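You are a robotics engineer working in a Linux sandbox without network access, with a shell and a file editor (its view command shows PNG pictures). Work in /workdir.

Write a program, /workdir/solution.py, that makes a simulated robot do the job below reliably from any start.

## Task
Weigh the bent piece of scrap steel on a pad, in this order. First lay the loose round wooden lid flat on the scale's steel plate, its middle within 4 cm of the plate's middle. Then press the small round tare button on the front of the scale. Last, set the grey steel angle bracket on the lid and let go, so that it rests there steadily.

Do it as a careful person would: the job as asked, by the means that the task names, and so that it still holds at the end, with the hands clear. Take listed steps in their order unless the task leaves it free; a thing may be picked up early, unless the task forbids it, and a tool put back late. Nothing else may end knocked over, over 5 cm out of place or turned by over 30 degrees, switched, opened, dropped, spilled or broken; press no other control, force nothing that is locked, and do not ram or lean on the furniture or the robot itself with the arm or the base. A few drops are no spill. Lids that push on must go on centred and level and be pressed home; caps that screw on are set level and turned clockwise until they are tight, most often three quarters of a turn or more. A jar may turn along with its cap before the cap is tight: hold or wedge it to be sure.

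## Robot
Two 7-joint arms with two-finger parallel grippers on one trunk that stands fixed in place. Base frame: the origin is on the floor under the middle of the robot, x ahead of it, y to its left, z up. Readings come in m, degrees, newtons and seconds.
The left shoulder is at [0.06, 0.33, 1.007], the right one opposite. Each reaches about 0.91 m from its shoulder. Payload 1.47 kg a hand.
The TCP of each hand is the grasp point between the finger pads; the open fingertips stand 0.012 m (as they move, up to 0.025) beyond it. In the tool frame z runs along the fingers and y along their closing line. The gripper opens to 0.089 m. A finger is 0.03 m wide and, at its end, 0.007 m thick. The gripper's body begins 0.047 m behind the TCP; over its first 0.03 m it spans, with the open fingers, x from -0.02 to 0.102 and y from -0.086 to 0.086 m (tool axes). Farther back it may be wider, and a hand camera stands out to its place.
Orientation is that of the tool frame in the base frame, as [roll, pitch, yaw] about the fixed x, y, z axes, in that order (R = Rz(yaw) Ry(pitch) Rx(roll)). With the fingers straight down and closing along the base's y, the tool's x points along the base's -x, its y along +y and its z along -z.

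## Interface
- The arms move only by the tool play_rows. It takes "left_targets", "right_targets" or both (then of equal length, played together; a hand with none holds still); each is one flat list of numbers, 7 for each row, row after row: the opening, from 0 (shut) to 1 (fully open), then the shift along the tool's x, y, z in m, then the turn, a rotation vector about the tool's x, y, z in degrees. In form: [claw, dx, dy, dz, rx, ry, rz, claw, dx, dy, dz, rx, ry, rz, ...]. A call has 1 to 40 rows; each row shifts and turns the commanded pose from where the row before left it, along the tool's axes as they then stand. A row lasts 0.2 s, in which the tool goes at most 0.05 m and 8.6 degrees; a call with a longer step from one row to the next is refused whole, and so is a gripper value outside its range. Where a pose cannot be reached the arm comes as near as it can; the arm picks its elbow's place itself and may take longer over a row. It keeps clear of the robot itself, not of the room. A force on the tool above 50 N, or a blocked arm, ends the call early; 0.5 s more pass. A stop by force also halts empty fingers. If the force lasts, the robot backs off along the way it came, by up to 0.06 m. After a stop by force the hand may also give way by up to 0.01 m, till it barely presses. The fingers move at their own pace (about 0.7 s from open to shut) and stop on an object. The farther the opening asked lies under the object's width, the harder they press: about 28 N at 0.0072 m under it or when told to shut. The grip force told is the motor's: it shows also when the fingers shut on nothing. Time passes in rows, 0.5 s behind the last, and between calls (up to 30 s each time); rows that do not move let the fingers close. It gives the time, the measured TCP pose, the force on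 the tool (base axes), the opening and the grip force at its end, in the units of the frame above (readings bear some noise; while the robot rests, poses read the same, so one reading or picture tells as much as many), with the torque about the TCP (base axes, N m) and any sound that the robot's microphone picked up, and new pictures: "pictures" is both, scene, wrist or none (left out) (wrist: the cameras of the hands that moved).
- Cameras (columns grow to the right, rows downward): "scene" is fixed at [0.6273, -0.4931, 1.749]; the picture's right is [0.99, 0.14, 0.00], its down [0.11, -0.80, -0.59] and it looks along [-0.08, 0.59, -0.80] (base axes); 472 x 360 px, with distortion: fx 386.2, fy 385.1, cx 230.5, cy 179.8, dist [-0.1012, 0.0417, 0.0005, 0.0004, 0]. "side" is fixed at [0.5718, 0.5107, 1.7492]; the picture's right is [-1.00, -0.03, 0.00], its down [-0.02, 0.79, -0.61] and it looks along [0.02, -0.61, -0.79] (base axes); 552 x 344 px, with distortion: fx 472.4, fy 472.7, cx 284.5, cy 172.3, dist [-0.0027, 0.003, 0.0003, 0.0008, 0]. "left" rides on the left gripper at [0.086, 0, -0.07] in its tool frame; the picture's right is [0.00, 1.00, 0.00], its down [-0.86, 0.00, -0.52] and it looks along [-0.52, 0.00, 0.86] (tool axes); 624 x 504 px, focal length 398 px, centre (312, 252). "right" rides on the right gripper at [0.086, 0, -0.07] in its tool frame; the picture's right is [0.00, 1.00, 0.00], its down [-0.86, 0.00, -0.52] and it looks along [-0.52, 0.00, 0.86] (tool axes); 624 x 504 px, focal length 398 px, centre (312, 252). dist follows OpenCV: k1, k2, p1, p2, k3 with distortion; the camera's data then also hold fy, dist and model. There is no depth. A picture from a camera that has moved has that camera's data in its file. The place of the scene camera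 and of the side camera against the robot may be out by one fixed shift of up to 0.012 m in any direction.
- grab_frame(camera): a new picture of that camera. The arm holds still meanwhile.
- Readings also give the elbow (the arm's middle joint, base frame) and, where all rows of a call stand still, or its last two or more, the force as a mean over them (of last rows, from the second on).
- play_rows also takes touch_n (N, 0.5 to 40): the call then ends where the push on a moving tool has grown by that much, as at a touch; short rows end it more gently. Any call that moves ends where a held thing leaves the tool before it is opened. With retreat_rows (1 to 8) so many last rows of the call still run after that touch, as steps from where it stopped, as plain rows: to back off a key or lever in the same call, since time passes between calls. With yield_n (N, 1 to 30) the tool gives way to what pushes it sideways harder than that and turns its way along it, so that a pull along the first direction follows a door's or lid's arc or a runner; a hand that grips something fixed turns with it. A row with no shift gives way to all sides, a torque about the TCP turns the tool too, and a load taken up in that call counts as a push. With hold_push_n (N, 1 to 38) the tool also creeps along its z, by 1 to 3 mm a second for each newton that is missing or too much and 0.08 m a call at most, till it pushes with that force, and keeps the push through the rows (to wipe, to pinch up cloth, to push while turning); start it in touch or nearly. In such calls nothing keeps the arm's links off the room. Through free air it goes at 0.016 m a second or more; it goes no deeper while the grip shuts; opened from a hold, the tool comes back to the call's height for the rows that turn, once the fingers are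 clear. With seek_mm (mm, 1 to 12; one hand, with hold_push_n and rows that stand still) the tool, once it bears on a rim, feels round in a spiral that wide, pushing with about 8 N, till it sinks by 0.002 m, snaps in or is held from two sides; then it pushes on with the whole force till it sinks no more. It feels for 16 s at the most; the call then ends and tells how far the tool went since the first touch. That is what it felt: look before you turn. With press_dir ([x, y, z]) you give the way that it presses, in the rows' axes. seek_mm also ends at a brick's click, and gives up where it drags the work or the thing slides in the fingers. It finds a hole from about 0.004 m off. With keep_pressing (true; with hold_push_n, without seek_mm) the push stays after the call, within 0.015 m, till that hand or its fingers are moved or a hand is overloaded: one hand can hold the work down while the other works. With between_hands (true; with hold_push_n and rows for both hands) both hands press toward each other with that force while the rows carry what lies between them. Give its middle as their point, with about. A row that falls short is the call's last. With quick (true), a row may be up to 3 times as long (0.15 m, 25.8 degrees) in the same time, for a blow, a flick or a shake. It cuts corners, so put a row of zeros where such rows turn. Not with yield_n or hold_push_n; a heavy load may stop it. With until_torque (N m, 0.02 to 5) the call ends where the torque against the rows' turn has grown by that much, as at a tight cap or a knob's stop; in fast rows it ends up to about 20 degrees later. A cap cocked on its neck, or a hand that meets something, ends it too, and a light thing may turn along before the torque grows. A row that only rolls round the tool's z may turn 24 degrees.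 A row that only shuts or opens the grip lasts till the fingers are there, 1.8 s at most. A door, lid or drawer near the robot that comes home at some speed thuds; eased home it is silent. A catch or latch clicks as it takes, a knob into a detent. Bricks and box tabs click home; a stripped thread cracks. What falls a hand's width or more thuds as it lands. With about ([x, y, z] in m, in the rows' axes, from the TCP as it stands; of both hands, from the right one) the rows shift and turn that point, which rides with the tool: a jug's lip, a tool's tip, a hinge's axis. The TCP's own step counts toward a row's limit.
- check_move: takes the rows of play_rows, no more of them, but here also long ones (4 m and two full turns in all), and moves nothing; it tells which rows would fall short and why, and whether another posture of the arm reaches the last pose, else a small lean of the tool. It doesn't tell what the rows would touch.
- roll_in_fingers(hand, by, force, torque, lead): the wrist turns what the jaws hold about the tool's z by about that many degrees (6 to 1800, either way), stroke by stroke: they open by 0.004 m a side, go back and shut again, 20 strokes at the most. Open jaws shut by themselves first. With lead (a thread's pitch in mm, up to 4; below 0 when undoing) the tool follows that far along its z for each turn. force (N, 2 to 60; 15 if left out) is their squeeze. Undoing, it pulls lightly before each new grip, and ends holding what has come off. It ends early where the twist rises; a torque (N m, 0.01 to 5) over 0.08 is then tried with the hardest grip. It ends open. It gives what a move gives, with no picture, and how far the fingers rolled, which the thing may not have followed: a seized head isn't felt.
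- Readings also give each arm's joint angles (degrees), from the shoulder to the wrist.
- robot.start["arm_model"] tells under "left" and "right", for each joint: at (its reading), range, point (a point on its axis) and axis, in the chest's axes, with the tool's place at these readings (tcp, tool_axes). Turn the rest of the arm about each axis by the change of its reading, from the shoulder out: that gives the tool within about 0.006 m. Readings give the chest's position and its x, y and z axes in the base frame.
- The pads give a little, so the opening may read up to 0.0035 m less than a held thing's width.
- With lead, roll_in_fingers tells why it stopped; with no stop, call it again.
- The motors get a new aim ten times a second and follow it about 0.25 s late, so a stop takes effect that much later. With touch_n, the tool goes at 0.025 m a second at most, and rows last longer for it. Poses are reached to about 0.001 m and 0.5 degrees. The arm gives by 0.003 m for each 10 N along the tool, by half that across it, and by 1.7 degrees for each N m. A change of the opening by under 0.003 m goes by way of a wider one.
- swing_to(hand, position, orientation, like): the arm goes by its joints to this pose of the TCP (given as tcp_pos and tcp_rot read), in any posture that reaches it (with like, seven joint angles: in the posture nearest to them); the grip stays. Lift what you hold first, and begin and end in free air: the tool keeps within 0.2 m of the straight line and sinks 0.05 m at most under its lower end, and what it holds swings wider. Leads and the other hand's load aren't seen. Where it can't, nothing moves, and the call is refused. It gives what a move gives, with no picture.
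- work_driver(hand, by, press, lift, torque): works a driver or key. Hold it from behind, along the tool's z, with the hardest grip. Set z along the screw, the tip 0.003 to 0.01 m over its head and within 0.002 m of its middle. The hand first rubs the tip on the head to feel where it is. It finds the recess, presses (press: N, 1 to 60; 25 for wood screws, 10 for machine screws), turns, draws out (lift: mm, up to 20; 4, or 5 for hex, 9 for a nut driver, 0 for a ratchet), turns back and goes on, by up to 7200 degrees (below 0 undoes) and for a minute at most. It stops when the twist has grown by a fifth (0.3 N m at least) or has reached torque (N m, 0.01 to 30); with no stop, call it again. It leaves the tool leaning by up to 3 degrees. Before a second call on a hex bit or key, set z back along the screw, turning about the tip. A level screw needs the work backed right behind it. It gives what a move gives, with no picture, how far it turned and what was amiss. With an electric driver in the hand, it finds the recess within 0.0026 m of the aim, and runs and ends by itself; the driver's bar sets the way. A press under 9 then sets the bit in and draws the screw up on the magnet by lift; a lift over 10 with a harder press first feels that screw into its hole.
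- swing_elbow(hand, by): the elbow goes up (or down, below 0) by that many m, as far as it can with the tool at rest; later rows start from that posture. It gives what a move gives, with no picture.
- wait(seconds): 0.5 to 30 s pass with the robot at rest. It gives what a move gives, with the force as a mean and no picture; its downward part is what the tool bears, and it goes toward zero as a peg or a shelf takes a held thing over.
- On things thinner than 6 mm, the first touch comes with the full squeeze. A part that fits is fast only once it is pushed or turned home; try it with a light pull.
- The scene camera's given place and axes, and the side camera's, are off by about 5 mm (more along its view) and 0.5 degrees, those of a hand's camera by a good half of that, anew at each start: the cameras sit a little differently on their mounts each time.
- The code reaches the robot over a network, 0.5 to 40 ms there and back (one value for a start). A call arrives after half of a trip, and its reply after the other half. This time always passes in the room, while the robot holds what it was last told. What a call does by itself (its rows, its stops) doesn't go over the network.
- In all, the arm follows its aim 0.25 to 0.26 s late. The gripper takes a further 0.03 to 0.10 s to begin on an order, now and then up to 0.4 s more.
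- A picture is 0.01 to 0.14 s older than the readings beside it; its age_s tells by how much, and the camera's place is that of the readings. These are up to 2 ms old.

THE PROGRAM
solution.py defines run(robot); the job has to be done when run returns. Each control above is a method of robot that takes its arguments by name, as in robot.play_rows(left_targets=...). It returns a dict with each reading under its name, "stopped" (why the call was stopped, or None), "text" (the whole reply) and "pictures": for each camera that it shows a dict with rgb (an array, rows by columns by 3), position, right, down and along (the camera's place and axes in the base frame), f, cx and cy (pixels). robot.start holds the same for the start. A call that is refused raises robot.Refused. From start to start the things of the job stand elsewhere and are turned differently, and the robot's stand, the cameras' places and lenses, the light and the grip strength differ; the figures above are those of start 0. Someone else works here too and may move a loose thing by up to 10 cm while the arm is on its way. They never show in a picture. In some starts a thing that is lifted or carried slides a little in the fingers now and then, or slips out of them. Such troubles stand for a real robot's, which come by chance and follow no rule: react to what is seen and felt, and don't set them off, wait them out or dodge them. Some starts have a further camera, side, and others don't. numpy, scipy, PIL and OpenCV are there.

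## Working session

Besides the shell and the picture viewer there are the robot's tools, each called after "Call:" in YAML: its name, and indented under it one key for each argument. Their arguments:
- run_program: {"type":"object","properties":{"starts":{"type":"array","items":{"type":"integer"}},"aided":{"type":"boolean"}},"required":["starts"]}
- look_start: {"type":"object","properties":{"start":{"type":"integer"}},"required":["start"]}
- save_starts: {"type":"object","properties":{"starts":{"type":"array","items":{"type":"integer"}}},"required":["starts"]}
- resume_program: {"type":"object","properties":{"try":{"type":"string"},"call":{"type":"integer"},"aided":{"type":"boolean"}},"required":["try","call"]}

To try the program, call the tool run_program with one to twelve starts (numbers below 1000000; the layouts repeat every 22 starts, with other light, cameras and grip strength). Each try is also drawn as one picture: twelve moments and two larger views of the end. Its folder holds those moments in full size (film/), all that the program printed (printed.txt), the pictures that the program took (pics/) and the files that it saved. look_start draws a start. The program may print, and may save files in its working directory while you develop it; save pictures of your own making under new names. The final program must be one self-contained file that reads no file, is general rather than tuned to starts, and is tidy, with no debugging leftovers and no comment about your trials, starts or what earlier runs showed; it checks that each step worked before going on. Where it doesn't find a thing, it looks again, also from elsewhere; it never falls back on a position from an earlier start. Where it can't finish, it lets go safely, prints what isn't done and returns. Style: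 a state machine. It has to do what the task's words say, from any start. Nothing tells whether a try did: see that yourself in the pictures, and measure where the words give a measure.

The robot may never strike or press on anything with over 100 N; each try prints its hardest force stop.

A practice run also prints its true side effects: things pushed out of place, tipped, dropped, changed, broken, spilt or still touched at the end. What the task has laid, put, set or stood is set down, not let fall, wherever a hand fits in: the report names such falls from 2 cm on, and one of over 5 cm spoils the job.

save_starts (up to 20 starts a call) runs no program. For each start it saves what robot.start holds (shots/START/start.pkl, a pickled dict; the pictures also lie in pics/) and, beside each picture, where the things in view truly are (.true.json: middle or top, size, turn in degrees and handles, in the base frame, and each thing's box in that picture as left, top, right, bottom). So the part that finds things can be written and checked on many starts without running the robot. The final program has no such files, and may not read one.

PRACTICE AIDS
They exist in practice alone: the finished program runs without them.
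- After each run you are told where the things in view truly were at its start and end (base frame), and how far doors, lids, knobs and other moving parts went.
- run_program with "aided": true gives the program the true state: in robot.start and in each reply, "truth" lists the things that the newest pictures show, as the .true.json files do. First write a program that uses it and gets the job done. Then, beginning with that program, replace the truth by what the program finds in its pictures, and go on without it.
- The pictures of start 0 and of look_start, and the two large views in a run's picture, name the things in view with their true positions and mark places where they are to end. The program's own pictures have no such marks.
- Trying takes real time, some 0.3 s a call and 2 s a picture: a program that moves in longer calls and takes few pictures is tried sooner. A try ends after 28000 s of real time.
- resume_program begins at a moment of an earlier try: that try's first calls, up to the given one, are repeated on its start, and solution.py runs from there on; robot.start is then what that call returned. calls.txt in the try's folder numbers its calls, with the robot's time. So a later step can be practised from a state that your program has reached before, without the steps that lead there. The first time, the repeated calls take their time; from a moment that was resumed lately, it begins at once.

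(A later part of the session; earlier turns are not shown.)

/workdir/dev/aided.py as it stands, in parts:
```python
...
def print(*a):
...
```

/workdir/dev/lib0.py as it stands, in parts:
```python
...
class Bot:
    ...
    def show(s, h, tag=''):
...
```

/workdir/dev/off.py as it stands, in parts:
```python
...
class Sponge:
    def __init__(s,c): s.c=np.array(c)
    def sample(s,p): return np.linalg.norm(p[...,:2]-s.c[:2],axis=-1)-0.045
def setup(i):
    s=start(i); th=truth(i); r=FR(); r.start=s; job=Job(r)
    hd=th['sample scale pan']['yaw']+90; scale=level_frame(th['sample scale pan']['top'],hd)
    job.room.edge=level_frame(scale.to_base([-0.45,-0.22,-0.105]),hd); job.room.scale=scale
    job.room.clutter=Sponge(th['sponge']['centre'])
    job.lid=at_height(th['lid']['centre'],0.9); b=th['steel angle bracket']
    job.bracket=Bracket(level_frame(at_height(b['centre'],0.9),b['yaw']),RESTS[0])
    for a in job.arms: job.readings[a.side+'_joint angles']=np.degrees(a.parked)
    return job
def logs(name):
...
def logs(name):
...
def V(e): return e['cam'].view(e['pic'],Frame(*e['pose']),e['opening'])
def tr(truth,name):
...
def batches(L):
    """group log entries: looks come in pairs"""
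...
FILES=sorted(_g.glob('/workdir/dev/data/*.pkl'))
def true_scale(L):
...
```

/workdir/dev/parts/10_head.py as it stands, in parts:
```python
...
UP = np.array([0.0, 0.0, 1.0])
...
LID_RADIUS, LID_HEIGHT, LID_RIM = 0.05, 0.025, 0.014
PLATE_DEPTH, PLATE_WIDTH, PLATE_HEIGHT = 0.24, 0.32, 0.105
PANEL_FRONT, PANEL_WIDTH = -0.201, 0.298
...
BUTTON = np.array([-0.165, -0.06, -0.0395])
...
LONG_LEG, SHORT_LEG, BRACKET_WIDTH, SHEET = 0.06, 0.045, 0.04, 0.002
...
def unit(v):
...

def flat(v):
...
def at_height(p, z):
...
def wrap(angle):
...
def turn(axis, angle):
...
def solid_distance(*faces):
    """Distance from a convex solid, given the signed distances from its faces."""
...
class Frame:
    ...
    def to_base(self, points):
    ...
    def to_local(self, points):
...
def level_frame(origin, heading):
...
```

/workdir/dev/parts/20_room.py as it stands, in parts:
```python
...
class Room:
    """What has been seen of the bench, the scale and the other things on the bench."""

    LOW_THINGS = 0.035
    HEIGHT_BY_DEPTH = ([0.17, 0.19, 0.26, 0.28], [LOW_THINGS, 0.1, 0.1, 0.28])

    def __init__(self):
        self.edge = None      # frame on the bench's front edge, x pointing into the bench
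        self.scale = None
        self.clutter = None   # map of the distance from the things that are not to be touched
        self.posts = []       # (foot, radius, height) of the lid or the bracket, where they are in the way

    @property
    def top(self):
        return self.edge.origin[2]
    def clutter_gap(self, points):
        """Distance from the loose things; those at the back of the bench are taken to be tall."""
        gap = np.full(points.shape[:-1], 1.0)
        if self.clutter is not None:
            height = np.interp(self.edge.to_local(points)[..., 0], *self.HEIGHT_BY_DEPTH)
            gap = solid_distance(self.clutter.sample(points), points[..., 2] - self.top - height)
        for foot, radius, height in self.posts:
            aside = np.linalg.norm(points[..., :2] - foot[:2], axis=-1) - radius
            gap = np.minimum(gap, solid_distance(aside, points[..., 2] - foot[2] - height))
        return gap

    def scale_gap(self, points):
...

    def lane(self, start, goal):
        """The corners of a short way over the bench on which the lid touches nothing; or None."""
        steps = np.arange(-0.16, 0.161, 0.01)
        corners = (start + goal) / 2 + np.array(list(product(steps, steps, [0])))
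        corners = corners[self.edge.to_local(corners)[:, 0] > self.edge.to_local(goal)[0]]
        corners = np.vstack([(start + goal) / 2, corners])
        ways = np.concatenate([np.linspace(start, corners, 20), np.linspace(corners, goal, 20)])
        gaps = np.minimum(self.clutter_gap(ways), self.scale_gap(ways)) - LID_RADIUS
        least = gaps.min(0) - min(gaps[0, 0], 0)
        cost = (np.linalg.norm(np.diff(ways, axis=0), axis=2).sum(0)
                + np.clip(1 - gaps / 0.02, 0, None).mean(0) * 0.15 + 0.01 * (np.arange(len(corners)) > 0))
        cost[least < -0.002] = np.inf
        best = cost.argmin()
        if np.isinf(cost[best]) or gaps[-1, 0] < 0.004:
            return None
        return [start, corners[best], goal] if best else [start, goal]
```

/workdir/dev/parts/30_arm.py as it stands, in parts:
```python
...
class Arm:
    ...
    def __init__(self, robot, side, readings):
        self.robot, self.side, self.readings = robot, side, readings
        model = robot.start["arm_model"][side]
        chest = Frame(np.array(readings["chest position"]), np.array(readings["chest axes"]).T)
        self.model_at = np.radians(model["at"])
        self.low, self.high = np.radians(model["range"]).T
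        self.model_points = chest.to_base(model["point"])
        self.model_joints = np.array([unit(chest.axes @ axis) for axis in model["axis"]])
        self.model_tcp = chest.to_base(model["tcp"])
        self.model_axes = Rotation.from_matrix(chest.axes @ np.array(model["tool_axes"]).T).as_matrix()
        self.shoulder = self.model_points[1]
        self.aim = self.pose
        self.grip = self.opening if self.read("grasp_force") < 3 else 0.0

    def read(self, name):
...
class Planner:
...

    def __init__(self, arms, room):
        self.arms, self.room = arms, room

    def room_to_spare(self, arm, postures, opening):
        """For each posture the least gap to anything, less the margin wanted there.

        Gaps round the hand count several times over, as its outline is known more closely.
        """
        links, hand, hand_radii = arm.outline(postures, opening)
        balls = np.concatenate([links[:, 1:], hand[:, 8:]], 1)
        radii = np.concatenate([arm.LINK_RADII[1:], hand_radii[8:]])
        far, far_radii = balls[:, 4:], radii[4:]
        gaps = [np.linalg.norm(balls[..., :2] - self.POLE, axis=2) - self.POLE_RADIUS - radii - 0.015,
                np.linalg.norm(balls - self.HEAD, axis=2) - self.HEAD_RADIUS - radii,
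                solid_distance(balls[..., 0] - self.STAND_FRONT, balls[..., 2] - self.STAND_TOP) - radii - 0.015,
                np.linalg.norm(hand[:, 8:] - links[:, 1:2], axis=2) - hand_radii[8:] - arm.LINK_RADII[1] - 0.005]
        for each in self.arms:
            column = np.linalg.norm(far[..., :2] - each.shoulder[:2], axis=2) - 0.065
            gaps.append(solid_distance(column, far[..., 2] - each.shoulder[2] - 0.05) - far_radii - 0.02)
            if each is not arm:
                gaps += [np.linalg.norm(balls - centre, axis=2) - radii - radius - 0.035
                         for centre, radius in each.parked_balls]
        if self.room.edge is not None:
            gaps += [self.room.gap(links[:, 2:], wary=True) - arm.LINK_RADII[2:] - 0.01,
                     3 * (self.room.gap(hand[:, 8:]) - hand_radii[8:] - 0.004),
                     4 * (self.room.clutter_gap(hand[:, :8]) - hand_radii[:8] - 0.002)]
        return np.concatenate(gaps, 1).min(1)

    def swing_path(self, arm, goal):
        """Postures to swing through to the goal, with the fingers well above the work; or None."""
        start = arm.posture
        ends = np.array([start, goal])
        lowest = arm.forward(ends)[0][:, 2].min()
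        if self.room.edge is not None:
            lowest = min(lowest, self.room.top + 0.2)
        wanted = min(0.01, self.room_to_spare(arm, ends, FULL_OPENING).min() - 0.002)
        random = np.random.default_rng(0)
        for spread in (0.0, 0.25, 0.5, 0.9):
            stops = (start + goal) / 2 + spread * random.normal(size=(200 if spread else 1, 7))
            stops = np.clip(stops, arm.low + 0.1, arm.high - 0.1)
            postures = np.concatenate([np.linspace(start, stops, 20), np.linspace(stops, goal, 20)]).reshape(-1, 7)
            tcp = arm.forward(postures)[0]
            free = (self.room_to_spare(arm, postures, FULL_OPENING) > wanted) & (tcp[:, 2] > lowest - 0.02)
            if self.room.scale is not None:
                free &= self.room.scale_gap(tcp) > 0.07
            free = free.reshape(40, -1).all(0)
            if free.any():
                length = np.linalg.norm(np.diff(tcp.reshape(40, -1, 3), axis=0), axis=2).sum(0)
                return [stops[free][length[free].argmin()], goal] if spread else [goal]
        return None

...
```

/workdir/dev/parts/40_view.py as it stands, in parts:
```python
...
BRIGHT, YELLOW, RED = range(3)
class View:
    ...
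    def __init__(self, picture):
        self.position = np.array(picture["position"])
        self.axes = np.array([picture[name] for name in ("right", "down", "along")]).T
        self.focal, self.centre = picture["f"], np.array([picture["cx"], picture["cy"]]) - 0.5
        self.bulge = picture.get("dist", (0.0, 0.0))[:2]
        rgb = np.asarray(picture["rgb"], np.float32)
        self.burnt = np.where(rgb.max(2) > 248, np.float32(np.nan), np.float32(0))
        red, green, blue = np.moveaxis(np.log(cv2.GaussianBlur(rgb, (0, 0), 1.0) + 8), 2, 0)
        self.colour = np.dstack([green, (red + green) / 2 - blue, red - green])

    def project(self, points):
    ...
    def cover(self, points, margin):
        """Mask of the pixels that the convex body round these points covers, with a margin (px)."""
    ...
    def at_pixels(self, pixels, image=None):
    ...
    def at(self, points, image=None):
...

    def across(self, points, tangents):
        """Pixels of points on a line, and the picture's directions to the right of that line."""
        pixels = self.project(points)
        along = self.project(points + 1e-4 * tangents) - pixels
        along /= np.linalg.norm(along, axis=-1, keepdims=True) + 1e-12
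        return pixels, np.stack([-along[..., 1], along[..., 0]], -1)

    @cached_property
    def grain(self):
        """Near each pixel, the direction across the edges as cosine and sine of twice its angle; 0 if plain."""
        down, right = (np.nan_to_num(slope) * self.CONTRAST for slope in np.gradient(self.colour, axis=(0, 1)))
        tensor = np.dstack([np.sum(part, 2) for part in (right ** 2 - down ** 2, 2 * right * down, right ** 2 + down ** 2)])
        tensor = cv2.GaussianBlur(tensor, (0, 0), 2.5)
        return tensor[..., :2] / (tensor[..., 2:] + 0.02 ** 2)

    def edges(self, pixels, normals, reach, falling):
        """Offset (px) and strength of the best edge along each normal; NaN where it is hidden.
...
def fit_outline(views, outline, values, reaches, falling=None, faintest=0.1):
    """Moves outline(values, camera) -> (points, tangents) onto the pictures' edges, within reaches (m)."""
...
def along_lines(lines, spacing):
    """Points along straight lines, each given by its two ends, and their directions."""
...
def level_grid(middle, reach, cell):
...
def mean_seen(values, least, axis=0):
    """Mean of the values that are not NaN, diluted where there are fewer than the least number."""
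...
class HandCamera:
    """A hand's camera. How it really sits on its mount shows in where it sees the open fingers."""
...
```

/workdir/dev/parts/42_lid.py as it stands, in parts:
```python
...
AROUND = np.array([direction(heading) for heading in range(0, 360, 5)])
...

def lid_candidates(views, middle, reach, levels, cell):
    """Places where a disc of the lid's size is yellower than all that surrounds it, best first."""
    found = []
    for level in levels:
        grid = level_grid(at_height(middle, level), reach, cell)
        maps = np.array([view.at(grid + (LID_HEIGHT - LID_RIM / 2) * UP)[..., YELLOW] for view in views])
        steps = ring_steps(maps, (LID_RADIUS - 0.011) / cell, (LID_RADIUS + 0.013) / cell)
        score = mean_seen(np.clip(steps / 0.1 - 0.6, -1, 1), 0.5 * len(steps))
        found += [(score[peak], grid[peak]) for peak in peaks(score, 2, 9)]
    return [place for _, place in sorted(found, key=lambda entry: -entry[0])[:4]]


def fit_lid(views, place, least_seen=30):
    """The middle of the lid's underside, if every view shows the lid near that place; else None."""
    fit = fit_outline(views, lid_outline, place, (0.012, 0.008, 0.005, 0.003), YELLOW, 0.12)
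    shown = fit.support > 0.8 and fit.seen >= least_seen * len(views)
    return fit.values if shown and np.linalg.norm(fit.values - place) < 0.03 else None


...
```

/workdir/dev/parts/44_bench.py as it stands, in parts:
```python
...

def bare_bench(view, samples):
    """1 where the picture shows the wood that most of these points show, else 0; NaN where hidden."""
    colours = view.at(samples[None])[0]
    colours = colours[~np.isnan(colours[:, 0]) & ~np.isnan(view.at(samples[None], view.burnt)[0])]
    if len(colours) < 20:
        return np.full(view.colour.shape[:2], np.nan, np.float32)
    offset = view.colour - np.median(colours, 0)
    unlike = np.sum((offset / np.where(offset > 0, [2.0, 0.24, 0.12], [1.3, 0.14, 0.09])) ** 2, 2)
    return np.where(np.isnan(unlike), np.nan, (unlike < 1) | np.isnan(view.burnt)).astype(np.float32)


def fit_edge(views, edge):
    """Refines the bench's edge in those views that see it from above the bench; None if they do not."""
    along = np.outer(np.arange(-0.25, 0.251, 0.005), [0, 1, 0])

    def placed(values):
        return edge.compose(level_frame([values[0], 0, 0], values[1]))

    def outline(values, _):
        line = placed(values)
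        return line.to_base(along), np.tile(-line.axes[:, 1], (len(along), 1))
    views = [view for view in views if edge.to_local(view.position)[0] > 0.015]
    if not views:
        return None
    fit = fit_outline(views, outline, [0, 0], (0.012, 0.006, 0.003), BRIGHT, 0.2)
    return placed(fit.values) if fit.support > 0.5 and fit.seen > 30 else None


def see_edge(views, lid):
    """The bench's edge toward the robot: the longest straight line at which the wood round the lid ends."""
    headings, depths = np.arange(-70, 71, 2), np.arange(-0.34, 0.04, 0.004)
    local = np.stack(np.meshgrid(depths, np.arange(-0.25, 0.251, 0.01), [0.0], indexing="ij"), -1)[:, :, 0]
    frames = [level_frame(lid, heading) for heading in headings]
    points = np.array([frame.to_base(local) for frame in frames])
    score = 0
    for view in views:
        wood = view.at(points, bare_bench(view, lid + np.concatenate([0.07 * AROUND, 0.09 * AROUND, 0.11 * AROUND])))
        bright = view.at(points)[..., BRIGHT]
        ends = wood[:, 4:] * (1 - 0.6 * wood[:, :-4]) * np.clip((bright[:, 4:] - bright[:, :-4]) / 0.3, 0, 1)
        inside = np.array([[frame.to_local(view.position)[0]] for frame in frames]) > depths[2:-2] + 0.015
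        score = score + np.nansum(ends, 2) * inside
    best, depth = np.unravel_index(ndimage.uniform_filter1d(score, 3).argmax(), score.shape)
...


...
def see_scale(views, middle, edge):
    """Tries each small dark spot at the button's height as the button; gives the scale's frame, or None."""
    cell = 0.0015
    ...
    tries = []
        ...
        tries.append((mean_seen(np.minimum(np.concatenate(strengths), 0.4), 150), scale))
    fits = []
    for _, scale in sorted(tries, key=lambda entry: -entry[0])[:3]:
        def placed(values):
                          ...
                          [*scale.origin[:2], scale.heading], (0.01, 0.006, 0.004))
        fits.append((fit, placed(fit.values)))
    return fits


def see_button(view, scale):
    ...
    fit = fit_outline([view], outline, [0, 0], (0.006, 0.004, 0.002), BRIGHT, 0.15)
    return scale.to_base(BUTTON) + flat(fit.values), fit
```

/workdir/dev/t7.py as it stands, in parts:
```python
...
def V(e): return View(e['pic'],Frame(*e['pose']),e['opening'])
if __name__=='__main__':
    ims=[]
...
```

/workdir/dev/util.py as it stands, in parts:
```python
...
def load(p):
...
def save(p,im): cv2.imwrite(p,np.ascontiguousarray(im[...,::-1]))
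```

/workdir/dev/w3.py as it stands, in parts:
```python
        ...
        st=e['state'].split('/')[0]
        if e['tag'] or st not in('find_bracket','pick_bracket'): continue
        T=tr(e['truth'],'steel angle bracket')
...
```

```bash
cd /workdir/dev; cat > parts/15_bracket.py <<'EOF'


# --------------------------------------------------------------------------------- the bracket

@dataclass(frozen=True, eq=False)
class Rest:
    """One way in which the bracket can lie, in a level frame under its middle.

    The corners are the long leg's end, the fold and the short leg's end, first of one side, then of the other.
    A grasp is (middle between the fingertips' lowest edges, heading of the closing line, width held).
    """
    corners: np.ndarray
    grasps: tuple

    EDGES = np.array([(0, 3), (1, 4), (2, 5), (0, 1), (1, 2), (3, 4), (4, 5)])
    LONG, SHORT = 0, 2

    def on_leg(self, leg, shares):
        """Points of a leg, each given as shares of its length, from the fold, and of its width."""
        return self.corners[1] + np.asarray(shares) @ (self.corners[[leg, 4]] - self.corners[1])

    def hides(self, points, camera):
        """Which of these points lie behind a leg, as the camera sees them."""
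        hidden = np.zeros(len(points), bool)
        for leg in (self.LONG, self.SHORT):
            length, width = self.corners[[leg, 4]] - self.corners[1]
            to_leg = np.linalg.inv([length, width, unit(np.cross(length, width))])
            start, stop = (points - self.corners[1]) @ to_leg, (camera - self.corners[1]) @ to_leg
            through = start + (stop - start) * start[:, 2:] / (start[:, 2:] - stop[2])
            hidden |= (start[:, 2] * np.sign(stop[2]) < -1e-4) & (np.abs(through[:, :2] - 0.5) < 0.55).all(1)
        return hidden

    @cached_property
    def outline(self):
        return along_lines(self.corners[self.EDGES], 0.004)

    @cached_property
    def faces(self):
        shares = list(product((0.2, 0.5, 0.85), (0.25, 0.75)))
        return np.vstack([self.on_leg(leg, shares) for leg in (self.LONG, self.SHORT)])


def upright_rest(profile, grasps):
    return Rest(np.array([(x, y, z) for y in (-BRACKET_WIDTH / 2, BRACKET_WIDTH / 2) for x, z in profile]), grasps)


def standing_rest(lying, standing):
    end = lying / 2
    profile = [(-end, SHEET / 2), (end - SHEET / 2, SHEET / 2), (end - SHEET / 2, standing)]
    return upright_rest(profile if lying == LONG_LEG else profile[::-1],
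                        (((end - SHEET / 2, 0, 0.01), 0, SHEET), ((end - 0.006, 0, 0.008), 90, BRACKET_WIDTH)))


def tent_rest():
    span = np.hypot(LONG_LEG, SHORT_LEG)
    ridge = LONG_LEG ** 2 / span - span / 2
    return upright_rest([(-span / 2, 0), (ridge, LONG_LEG * SHORT_LEG / span), (span / 2, 0)],
                        (((ridge - 0.004, 0, 0.008), 90, BRACKET_WIDTH),))


def sideways_rest(side):
    x, y = LONG_LEG / 2, side * SHORT_LEG / 2
    corners = np.array([corner for z in (0, BRACKET_WIDTH) for corner in ((-x, y, z), (x, y, z), (x, -y, z))])
    return Rest(corners, (((-0.008, y, 0.01), 90, SHEET),))


RESTS = (standing_rest(LONG_LEG, SHORT_LEG), standing_rest(SHORT_LEG, LONG_LEG), tent_rest(),
         sideways_rest(1), sideways_rest(-1))


@dataclass
class Bracket:
    frame: Frame
    rest: Rest

    def shown(self, points, camera):
        """These points of the bracket in the base frame; NaN for those that it hides from the camera."""
        hidden = self.rest.hides(points, self.frame.to_local(camera))
        return np.where(hidden[:, None], np.nan, self.frame.to_base(points))
EOF
python3 - <<'EOF'
s=open('parts/44_bench.py').read()
old=s[s.index('def bare_bench'):s.index('def fit_edge')]
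s=s.replace(old,'')
s=s.replace("""        wood = view.at(points, bare_bench(view, lid + np.concatenate([0.07 * AROUND, 0.09 * AROUND, 0.11 * AROUND])))
        bright = view.at(points)[..., BRIGHT]
""","""        unlike = view.unlike(lid + np.concatenate([0.07 * AROUND, 0.09 * AROUND, 0.11 * AROUND]))
        wood, bright = view.at(points, unlike) < 1, view.at(points)[..., BRIGHT]
""")
open('parts/44_bench.py','w').write(s)
s=open('parts/40_view.py').read()
s=s.replace("        self.burnt = np.where(rgb.max(2) > 248, np.float32(np.nan), np.float32(0))\n","        self.burnt = rgb.max(2) > 248\n")
s=s.replace('''    @cached_property
    def grain''','''    def unlike(self, samples):
        """How unlike each pixel is to the wood that most of these points show: under 1 for that wood.

        Burnt-out pixels, which show no colour, count as doubtful; all is NaN where the points are not seen.
        """
        colours = self.at(samples[None], np.where(self.burnt[..., None], np.nan, self.colour))[0]
        colours = colours[~np.isnan(colours[:, 0])]
        offset = self.colour - (np.median(colours, 0) if len(colours) > 30 else np.nan)
        unlike = np.sum((offset / np.where(offset > 0, [2.0, 0.24, 0.12], [1.3, 0.14, 0.09])) ** 2, 2)
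        return np.where(self.burnt, 0.6, unlike).astype(np.float32)

    @cached_property
    def grain''')
open('parts/40_view.py','w').write(s)
EOF
cat > parts/46_steel.py <<'EOF'


# --------------------------------------------------------------------------- seeing the bracket

HOLES = np.array([(0.75, 0.275), (0.75, 0.725)])


def steel_map(view, wood):
    """For each pixel how well it may be grey steel: 1 if so, 0 for the bench's wood, -1 for a strong colour."""
    _, yellow, red = np.moveaxis(view.colour, 2, 0)
    coloured = (red < -0.15) | (yellow > 0.85) | (yellow < -0.3)
    steel = np.where(coloured, -1, np.nan_to_num(np.minimum(view.unlike(wood) / 0.5, 1), nan=1))
    return np.where(np.isnan(red), np.nan, steel).astype(np.float32)


def bracket_candidates(views, steel, places):
    """Ways in which the bracket may lie at these places, by the edges along its outline and the colour within."""
    shares = np.linspace(0.1, 0.9, 5, dtype=np.float32)[:, None]
    found = []
    for rest, heading in product(RESTS, range(0, 360, 10)):
        points = places[:, None] + np.vstack([rest.corners, rest.faces]) @ turn(UP, heading).T
        score = 0
        for view, colour in zip(views, steel):
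            pixels = view.project(points).astype(np.float32)
            starts, lines = pixels[:, rest.EDGES[:, 0]], pixels[:, rest.EDGES[:, 1]] - pixels[:, rest.EDGES[:, 0]]
            samples = starts[:, :, None] + shares * lines[:, :, None]
            grain = np.nan_to_num(view.at_pixels(samples.reshape(len(places), -1, 2), view.grain))
            cosine, sine = grain.reshape(samples.shape).mean(2).T
            right, down = lines.T
            length = np.hypot(right, down) + 1e-6
            along = (cosine * (down ** 2 - right ** 2) - sine * 2 * right * down) / length ** 2
            within = mean_seen(view.at_pixels(pixels[:, 6:], colour), 6, 1)
            score = score + np.sum(length * (along + 0.5 * within - 0.6), 0)
        found.append((score.max(), Bracket(level_frame(places[score.argmax()], heading), rest)))
    found.sort(key=lambda entry: -entry[0])
    return [bracket for rest in RESTS for bracket in [each for _, each in found if each.rest is rest][:4]]


def fit_bracket(views, guess):
    def placed(values):
        return Bracket(level_frame(at_height(values, guess.frame.origin[2]), values[2]), guess.rest)

    def outline(values, camera):
        bracket, (points, tangents) = placed(values), guess.rest.outline
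        return bracket.shown(points, camera), tangents @ bracket.frame.axes.T
    fit = fit_outline(views, outline, [*guess.frame.origin[:2], guess.frame.heading], (0.007, 0.004, 0.003, 0.002))
    return fit, placed(fit.values)


def hole_darkness(view, bracket):
    """How much darker the holes in the long leg are than the steel round them; NaN where they do not show."""
    rest = bracket.rest
    length, width = rest.corners[[rest.LONG, 4]] - rest.corners[1]
    facing = abs(unit(np.cross(length, width)) @ unit(bracket.frame.to_local(view.position)))
    ring = AROUND[::9, :2] / [LONG_LEG, BRACKET_WIDTH]
    inner, outer = (view.at(bracket.shown(rest.on_leg(rest.LONG, (HOLES[:, None] + radius * ring).reshape(-1, 2)),
                                          view.position).reshape(2, -1, 3))[..., BRIGHT] for radius in (0.001, 0.007))
    return np.median(outer, 1) - inner.mean(1) if facing > 0.6 else np.full(2, np.nan)


def judge(views, steel, fit, bracket):
    within = mean_seen(np.concatenate([view.at(bracket.shown(bracket.rest.faces, view.position)[None], colour)[0] for view, colour in zip(views, steel)]), 4)
    holes = mean_seen(np.clip(np.concatenate([hole_darkness(view, bracket) for view in views]) / 0.15 - 1, -1, 1), 1)
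    return within, holes
EOF
cat > w1.py <<'EOF'
from off import *
import sys
def desc(b,T): return 'r%d %s %.0f'%(RESTS.index(b.rest),((b.frame.origin-T['c'])*1000).round()[:2],wrap(b.frame.heading-T['yaw']))
out=[]
for f in FILES[int(sys.argv[1])::2]:
    L=logs(f); S=true_scale(L); wood=S.to_base(level_grid(np.array([-0.33,-0.1,-0.105]),0.11,0.01).reshape(-1,3)*[1,2.5,1]+[0,0.1,0])
    for k,B in batches(L):
        st=B[0]['state'].split('/')[0]
        if not(st=='find_bracket' or (st=='survey' and k==2)): continue
        T=next((tr(b['truth'],'steel angle bracket') for b in B if tr(b['truth'],'steel angle bracket')),None)
        if T is None: continue
        T['c']=np.array(T['centre'])-0.0225*UP; z=0.9 if T['c'][2]<0.95 else 1.03
        vs=[V(b) for b in B]; t=time.time(); steel=[steel_map(v,wood) for v in vs]
        g=level_grid(at_height(T['c']+[0.013,-0.022,0],z),0.15 if z<1 else 0.05,0.005)
        if z<1:
            near=np.max([ndimage.uniform_filter(np.nan_to_num(v.at(g,s)),9) for v,s in zip(vs,steel)],0)>0.25
            l=S.to_local(g); g=g[near&(l[...,0]>-0.445)&((l[...,0]<-0.215)|(abs(l[...,1])>0.165))]
        g=g.reshape(-1,3)
        C=bracket_candidates(vs,steel,g); t1=time.time()-t
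        for b in C:
            x,b=fit_bracket(vs,b); w,h=judge(vs,steel,x,b)
            ok=b.rest is RESTS[0] and np.linalg.norm(b.frame.origin-T['c'])<0.008 and abs(wrap(b.frame.heading-T['yaw']))<8
            out.append((f[-7:-4],k,ok,desc(b,T),np.linalg.norm(b.frame.origin-T['c']),x.seen,x.support,w,h,len(g),time.time()-t))
pickle.dump(out,open(f'o{sys.argv[1]}.pkl','wb'))
EOF
cat > w4.py <<'EOF'
import pickle,numpy as np
from itertools import groupby
np.set_printoptions(precision=2,suppress=True,linewidth=160)
O=pickle.load(open('o0.pkl','rb'))+pickle.load(open('o1.pkl','rb'))
q=lambda o:o[6]+0.2*o[7]+0.1*o[8]
G=[];N=[];Fr=[]
for key,g in groupby(O,lambda o:o[:2]):
    g=list(g); ok=max([o for o in g if o[2]],key=q,default=None); near=max([o for o in g if not o[2] and o[4]<0.03],key=q,default=None); far=max([o for o in g if o[4]>=0.03],key=q,default=None)
    if not ok: print('missing',key,near); continue
    G.append((*ok[5:],q(ok)))
    if near: N.append((*near[5:9],q(near),q(ok)-q(near)))
    if far: Fr.append((*far[5:9],q(far),q(ok)-q(far)))
    for o in(near,far):
        if o and q(ok)-q(o)<0.15: print(key,ok[3],np.array(ok[5:9]),o[3],np.array(o[5:9]))
for n,a in(('good',G),('near',N),('far',Fr)): print(n,len(a)); print(np.percentile(a,[0,10,50,90,100],axis=0))
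EOF
(python3 w1.py 0 &  python3 w1.py 1; wait); python3 w4.py
```

```text
missing ('113', 2) None
('125', 2) r0 [2. 0.] -0 [82.    0.91  1.    1.  ] r2 [-6. -1.] 1 [78.    0.85  1.    1.  ]
('122', 21) r0 [1. 1.] -1 [164.     0.87   1.     1.  ] r1 [5. 6.] 0 [164.     0.83   1.     0.  ]
good 59
[[  82.      0.7     0.91    0.99  259.      0.6     0.99]
 [ 131.6     0.87    0.98    1.    345.6     0.75    1.16]
 [ 160.      0.93    1.      1.    551.      1.06    1.23]
 [ 164.      0.99    1.      1.   1331.4     2.18    1.29]
 [ 164.      1.      1.      1.   2620.      3.9     1.3 ]]
near 59
[[ 78.     0.6    0.86  -0.42   0.8    0.07]
 [122.6    0.69   0.92   0.     0.88   0.24]
 [161.     0.74   0.99   0.     0.93   0.29]
 [164.     0.8    1.     0.     1.     0.35]
 [164.     0.85   1.     1.     1.15   0.41]]
far 33
[[ 88.     0.26   0.46   0.     0.46   0.29]
 [109.     0.37   0.79   0.     0.55   0.4 ]
 [157.     0.54   0.97   0.     0.72   0.49]
 [160.8    0.64   1.     0.     0.83   0.63]
 [164.     0.69   1.     0.     0.87   0.77]]
```

```bash
cd /workdir/dev; python3 - <<'EOF'
s=open('parts/46_steel.py').read()
s=s[:s.index('def judge')]
s=s.replace('''def steel_map(view, wood):''','''def steel_map(view, room):''').replace("view.unlike(wood) / 0.5","room.unlike_bench(view) / 0.5")
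s+='''def likeness(views, steel, fit, bracket):
    """How surely a fit is the bracket, by its edges, its colour and its holes: about 1 or more if it is."""
    faces = [view.at(bracket.shown(bracket.rest.faces, view.position)[None], colour) for view, colour in zip(views, steel)]
    holes = np.ravel([hole_darkness(view, bracket) for view in views])
    return (fit.support * min(fit.seen / 70, 1) + 0.2 * mean_seen(np.ravel(faces), 4)
            + 0.1 * mean_seen(np.clip(holes / 0.15 - 1, -1, 1), 1))


def see_bracket(views, middle, reach, room, lid):
    """Searches the lid, the bench and the plate round the middle; gives the bracket, or None."""
    steel = [steel_map(view, room) for view in views]
    grid = level_grid(at_height(middle, room.top), reach, 0.005)
    x, y, _ = np.moveaxis(room.scale.to_local(grid), -1, 0)
    grey = np.max([ndimage.uniform_filter(np.nan_to_num(view.at(grid, colour)), 9) for view, colour in zip(views, steel)], 0)
    on_lid = np.linalg.norm(grid[..., :2] - lid[:2], axis=-1) < LID_RADIUS - 0.01
    on_bench = (room.edge.to_local(grid)[..., 0] > 0) & (room.scale_gap(grid) > 0.01) & (grey > 0.25) & (x < 0)
    on_plate = (abs(x) < PLATE_DEPTH / 2) & (abs(y) < PLATE_WIDTH / 2)
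    for region, level in ((on_lid, lid[2] + LID_HEIGHT), (on_bench, room.top), (on_plate, room.scale.origin[2])):
        if region.any():
            fits = [fit_bracket(views, guess)
                    for guess in bracket_candidates(views, steel, grid[region] + (level - room.top) * UP)]
            scores = [likeness(views, steel, *entry) for entry in fits]
            if max(scores) > SURE:
                return fits[np.argmax(scores)][1]
    return None
'''
s=s.replace("HOLES = np.array([(0.75, 0.275), (0.75, 0.725)])","HOLES = np.array([(0.75, 0.275), (0.75, 0.725)])\nSURE = 0.97")
open('parts/46_steel.py','w').write(s)

s=open('parts/44_bench.py').read()
s=s.replace("""        unlike = view.unlike(lid + np.concatenate([0.07 * AROUND, 0.09 * AROUND, 0.11 * AROUND]))
        wood, bright = view.at(points, unlike) < 1, view.at(points)[..., BRIGHT]
""","""        wood, bright = view.at(points, view.unlike(round_lid(lid))) < 1, view.at(points)[..., BRIGHT]
""").replace("def fit_edge(","""def round_lid(lid):
    return lid + np.concatenate([radius * AROUND for radius in (0.07, 0.09, 0.11)])


def fit_edge(""")
s=s.replace("""        fits.append((fit, placed(fit.values)))
    return fits
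""","""        if fit.support > 0.75 and fit.seen > 100:
            return placed(fit.values)
    return None
""").replace("    fits = []\n    for _, scale in sorted","    for _, scale in sorted")
s=s.replace("    return scale.to_base(BUTTON) + flat(fit.values), fit","    return scale.to_base(BUTTON) + flat(fit.values) if fit.support > 0.5 else None")
open('parts/44_bench.py','w').write(s)

s=open('parts/42_lid.py').read()
old=s[s.index('def fit_lid'):]
s=s.replace(old,'''def fit_lid(views, place):
    return fit_outline(views, lid_outline, place, (0.012, 0.008, 0.005, 0.003), YELLOW, 0.12)


def see_lid(views, middle, reach, levels):
    """Searches these levels round the middle; gives the middle of the lid's underside, or None."""
    for place in lid_candidates(views, middle, reach, levels):
        fit = fit_lid(views, place)
        if fit.support > 0.8 and fit.seen > 60 and np.linalg.norm(fit.values - place) < 0.03:
            return fit.values
    return None
''').replace("def lid_candidates(views, middle, reach, levels, cell):","def lid_candidates(views, middle, reach, levels, cell=0.005):")
open('parts/42_lid.py','w').write(s)

s=open('parts/20_room.py').read()
old=s[s.index('    def __init__'):s.index('        for foot, radius')]
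s=s.replace(old,'''    CELL = 0.005

    def __init__(self, edge, wood):
        self.edge = edge      # frame on the bench's front edge, x pointing into the bench
        self.wood = wood      # points where the bench is mostly bare
        self.scale = None
        self.posts = []       # (foot, radius, height) of the lid or the bracket, where they are in the way
        self.grid = level_grid(edge.origin, 0.8, self.CELL)
        self.taken = np.zeros(self.grid.shape[:2], bool)
        self.clutter = np.ones(self.taken.shape)   # distance from the things that are not to be touched

    @property
    def top(self):
        return self.edge.origin[2]

    def unlike_bench(self, view):
        """How unlike the bare bench each pixel is; NaN where the scale stands."""
        body = [(x, side * PLATE_WIDTH / 2, z) for side in (-1, 1) for x, top in
                ((PANEL_FRONT, -0.06), (-PLATE_DEPTH / 2, 0), (PLATE_DEPTH / 2 + 0.06, 0)) for z in (-PLATE_HEIGHT, top)]
        scale = np.where(view.cover(self.scale.to_base(body), 4), np.nan, 0).astype(np.float32)
        return view.unlike(self.wood[view.at(self.wood[None], scale)[0] == 0]) + scale

    def map_clutter(self, views, bodies):
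        """Notes where no view shows the bare bench; the bodies, each given by points round it, do not count."""
        seen, bare, known = (np.zeros_like(self.taken) for _ in range(3))
        for view in views:
            unlike = view.at(self.grid, self.unlike_bench(view))
            seen |= ~np.isnan(unlike)
            bare |= unlike < 1
            for body in bodies:
                known |= view.at(self.grid, view.cover(body, 6).astype(np.float32)) > 0
        depth = self.edge.to_local(self.grid)[..., 0]
        self.taken = ndimage.binary_opening(np.where(seen, ~bare, self.taken) & ~known & (depth > 0), np.ones((4, 4)))
        self.clutter = np.ones(depth.shape)
        if self.taken.any():
            self.clutter = self.CELL * (ndimage.distance_transform_edt(~self.taken) - 0.5)
        self.wood = np.vstack([self.wood, self.grid[bare & ~known & (abs(depth - 0.12) < 0.1)][::20]])

    def clutter_gap(self, points):
        """Distance from the loose things; those at the back of the bench are taken to be tall."""
        cells = np.moveaxis(points - self.grid[0, 0], -1, 0)[:2] / self.CELL
        height = np.interp(self.edge.to_local(points)[..., 0], *self.HEIGHT_BY_DEPTH)
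        gap = solid_distance(ndimage.map_coordinates(self.clutter, cells, order=1, cval=1.0),
                             points[..., 2] - self.top - height)
''').replace("[LOW_THINGS, 0.1, 0.1, 0.28])\n\n","[LOW_THINGS, 0.1, 0.1, 0.28])\n").replace("gaps)\n\n\n    def lane","gaps)\n\n    def lane")
open('parts/20_room.py','w').write(s)

s=open('parts/30_arm.py').read()
s=s.replace("""    def __init__(self, arms, room):
        self.arms, self.room = arms, room
""","""    def __init__(self, arms):
        self.arms, self.room = arms, None
""").replace("if self.room.edge is not None:","if self.room:").replace("if self.room.scale is not None:","if self.room and self.room.scale:")
s=s.replace("        self.aim = self.pose\n        self.grip =","        self.camera = HandCamera()\n        self.aim = self.pose\n        self.grip =",1)
open('parts/30_arm.py','w').write(s)
EOF
cat > w5.py <<'EOF'
from off import *
import sys
def lid_body(lid): return np.vstack([lid+LID_RADIUS*AROUND+z*UP for z in(0,LID_HEIGHT)])
def build(f,upto=6):
    L=logs(f); vs=[V(e) for e in L[:upto]]
    T=np.array(tr(L[0]['truth'],'lid')['centre']); T[2]=0.9
    lid=see_lid(vs[:2],T+0.01,0.2,(0.905,)); R=Room(see_edge(vs[:2],lid),round_lid(lid))
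    R.scale=see_scale(vs[2:4],true_scale(L).to_base([-0.2,0,0]),R.edge)
    R.map_clutter(vs[:2],[lid_body(lid)]); t=time.time()
    b=see_bracket(vs[:4],R.scale.to_base([-0.3,0,0]),0.3,R,lid); t=time.time()-t
    bodies=[lid_body(lid)]+([b.frame.to_base(b.rest.corners)] if b else [])
    R.map_clutter(vs[:4],bodies); R.map_clutter(vs[4:6],bodies)
    return L,R,lid,b,t
if __name__=='__main__':
    ims=[]
    for f in FILES:
        L,R,lid,b,t=build(f); S=R.scale
        g=S.to_base(level_grid(np.array([-0.1,-0.15,-0.105]),0.5,0.0032)[::-1,::-1][25:-40])
        c=np.moveaxis(g-R.grid[0,0],-1,0)[:2]/R.CELL
        im=np.zeros(g.shape[:2]+(3,),np.uint8)
        for k in(2,1,0):
            x=V(L[k]).at(g,L[k]['pic']['rgb'].astype(np.float32)); ok=~np.isnan(V(L[k]).at(g)[...,0]); im[ok]=x[ok]
        m=ndimage.map_coordinates(R.taken,c,order=0); im[m]=(im[m]*0.5+np.array([127,0,127])).astype(np.uint8)
        cv2.putText(im,f[-7:-4]+(' B' if b else ' -')+' %.1f'%t,(2,14),0,0.5,(255,255,0),1); ims.append(im)
    save('m.png',np.vstack([np.hstack(ims[k:k+6]) for k in range(0,24,6)]))
EOF
python3 w5.py
```

```text
(no output)
```

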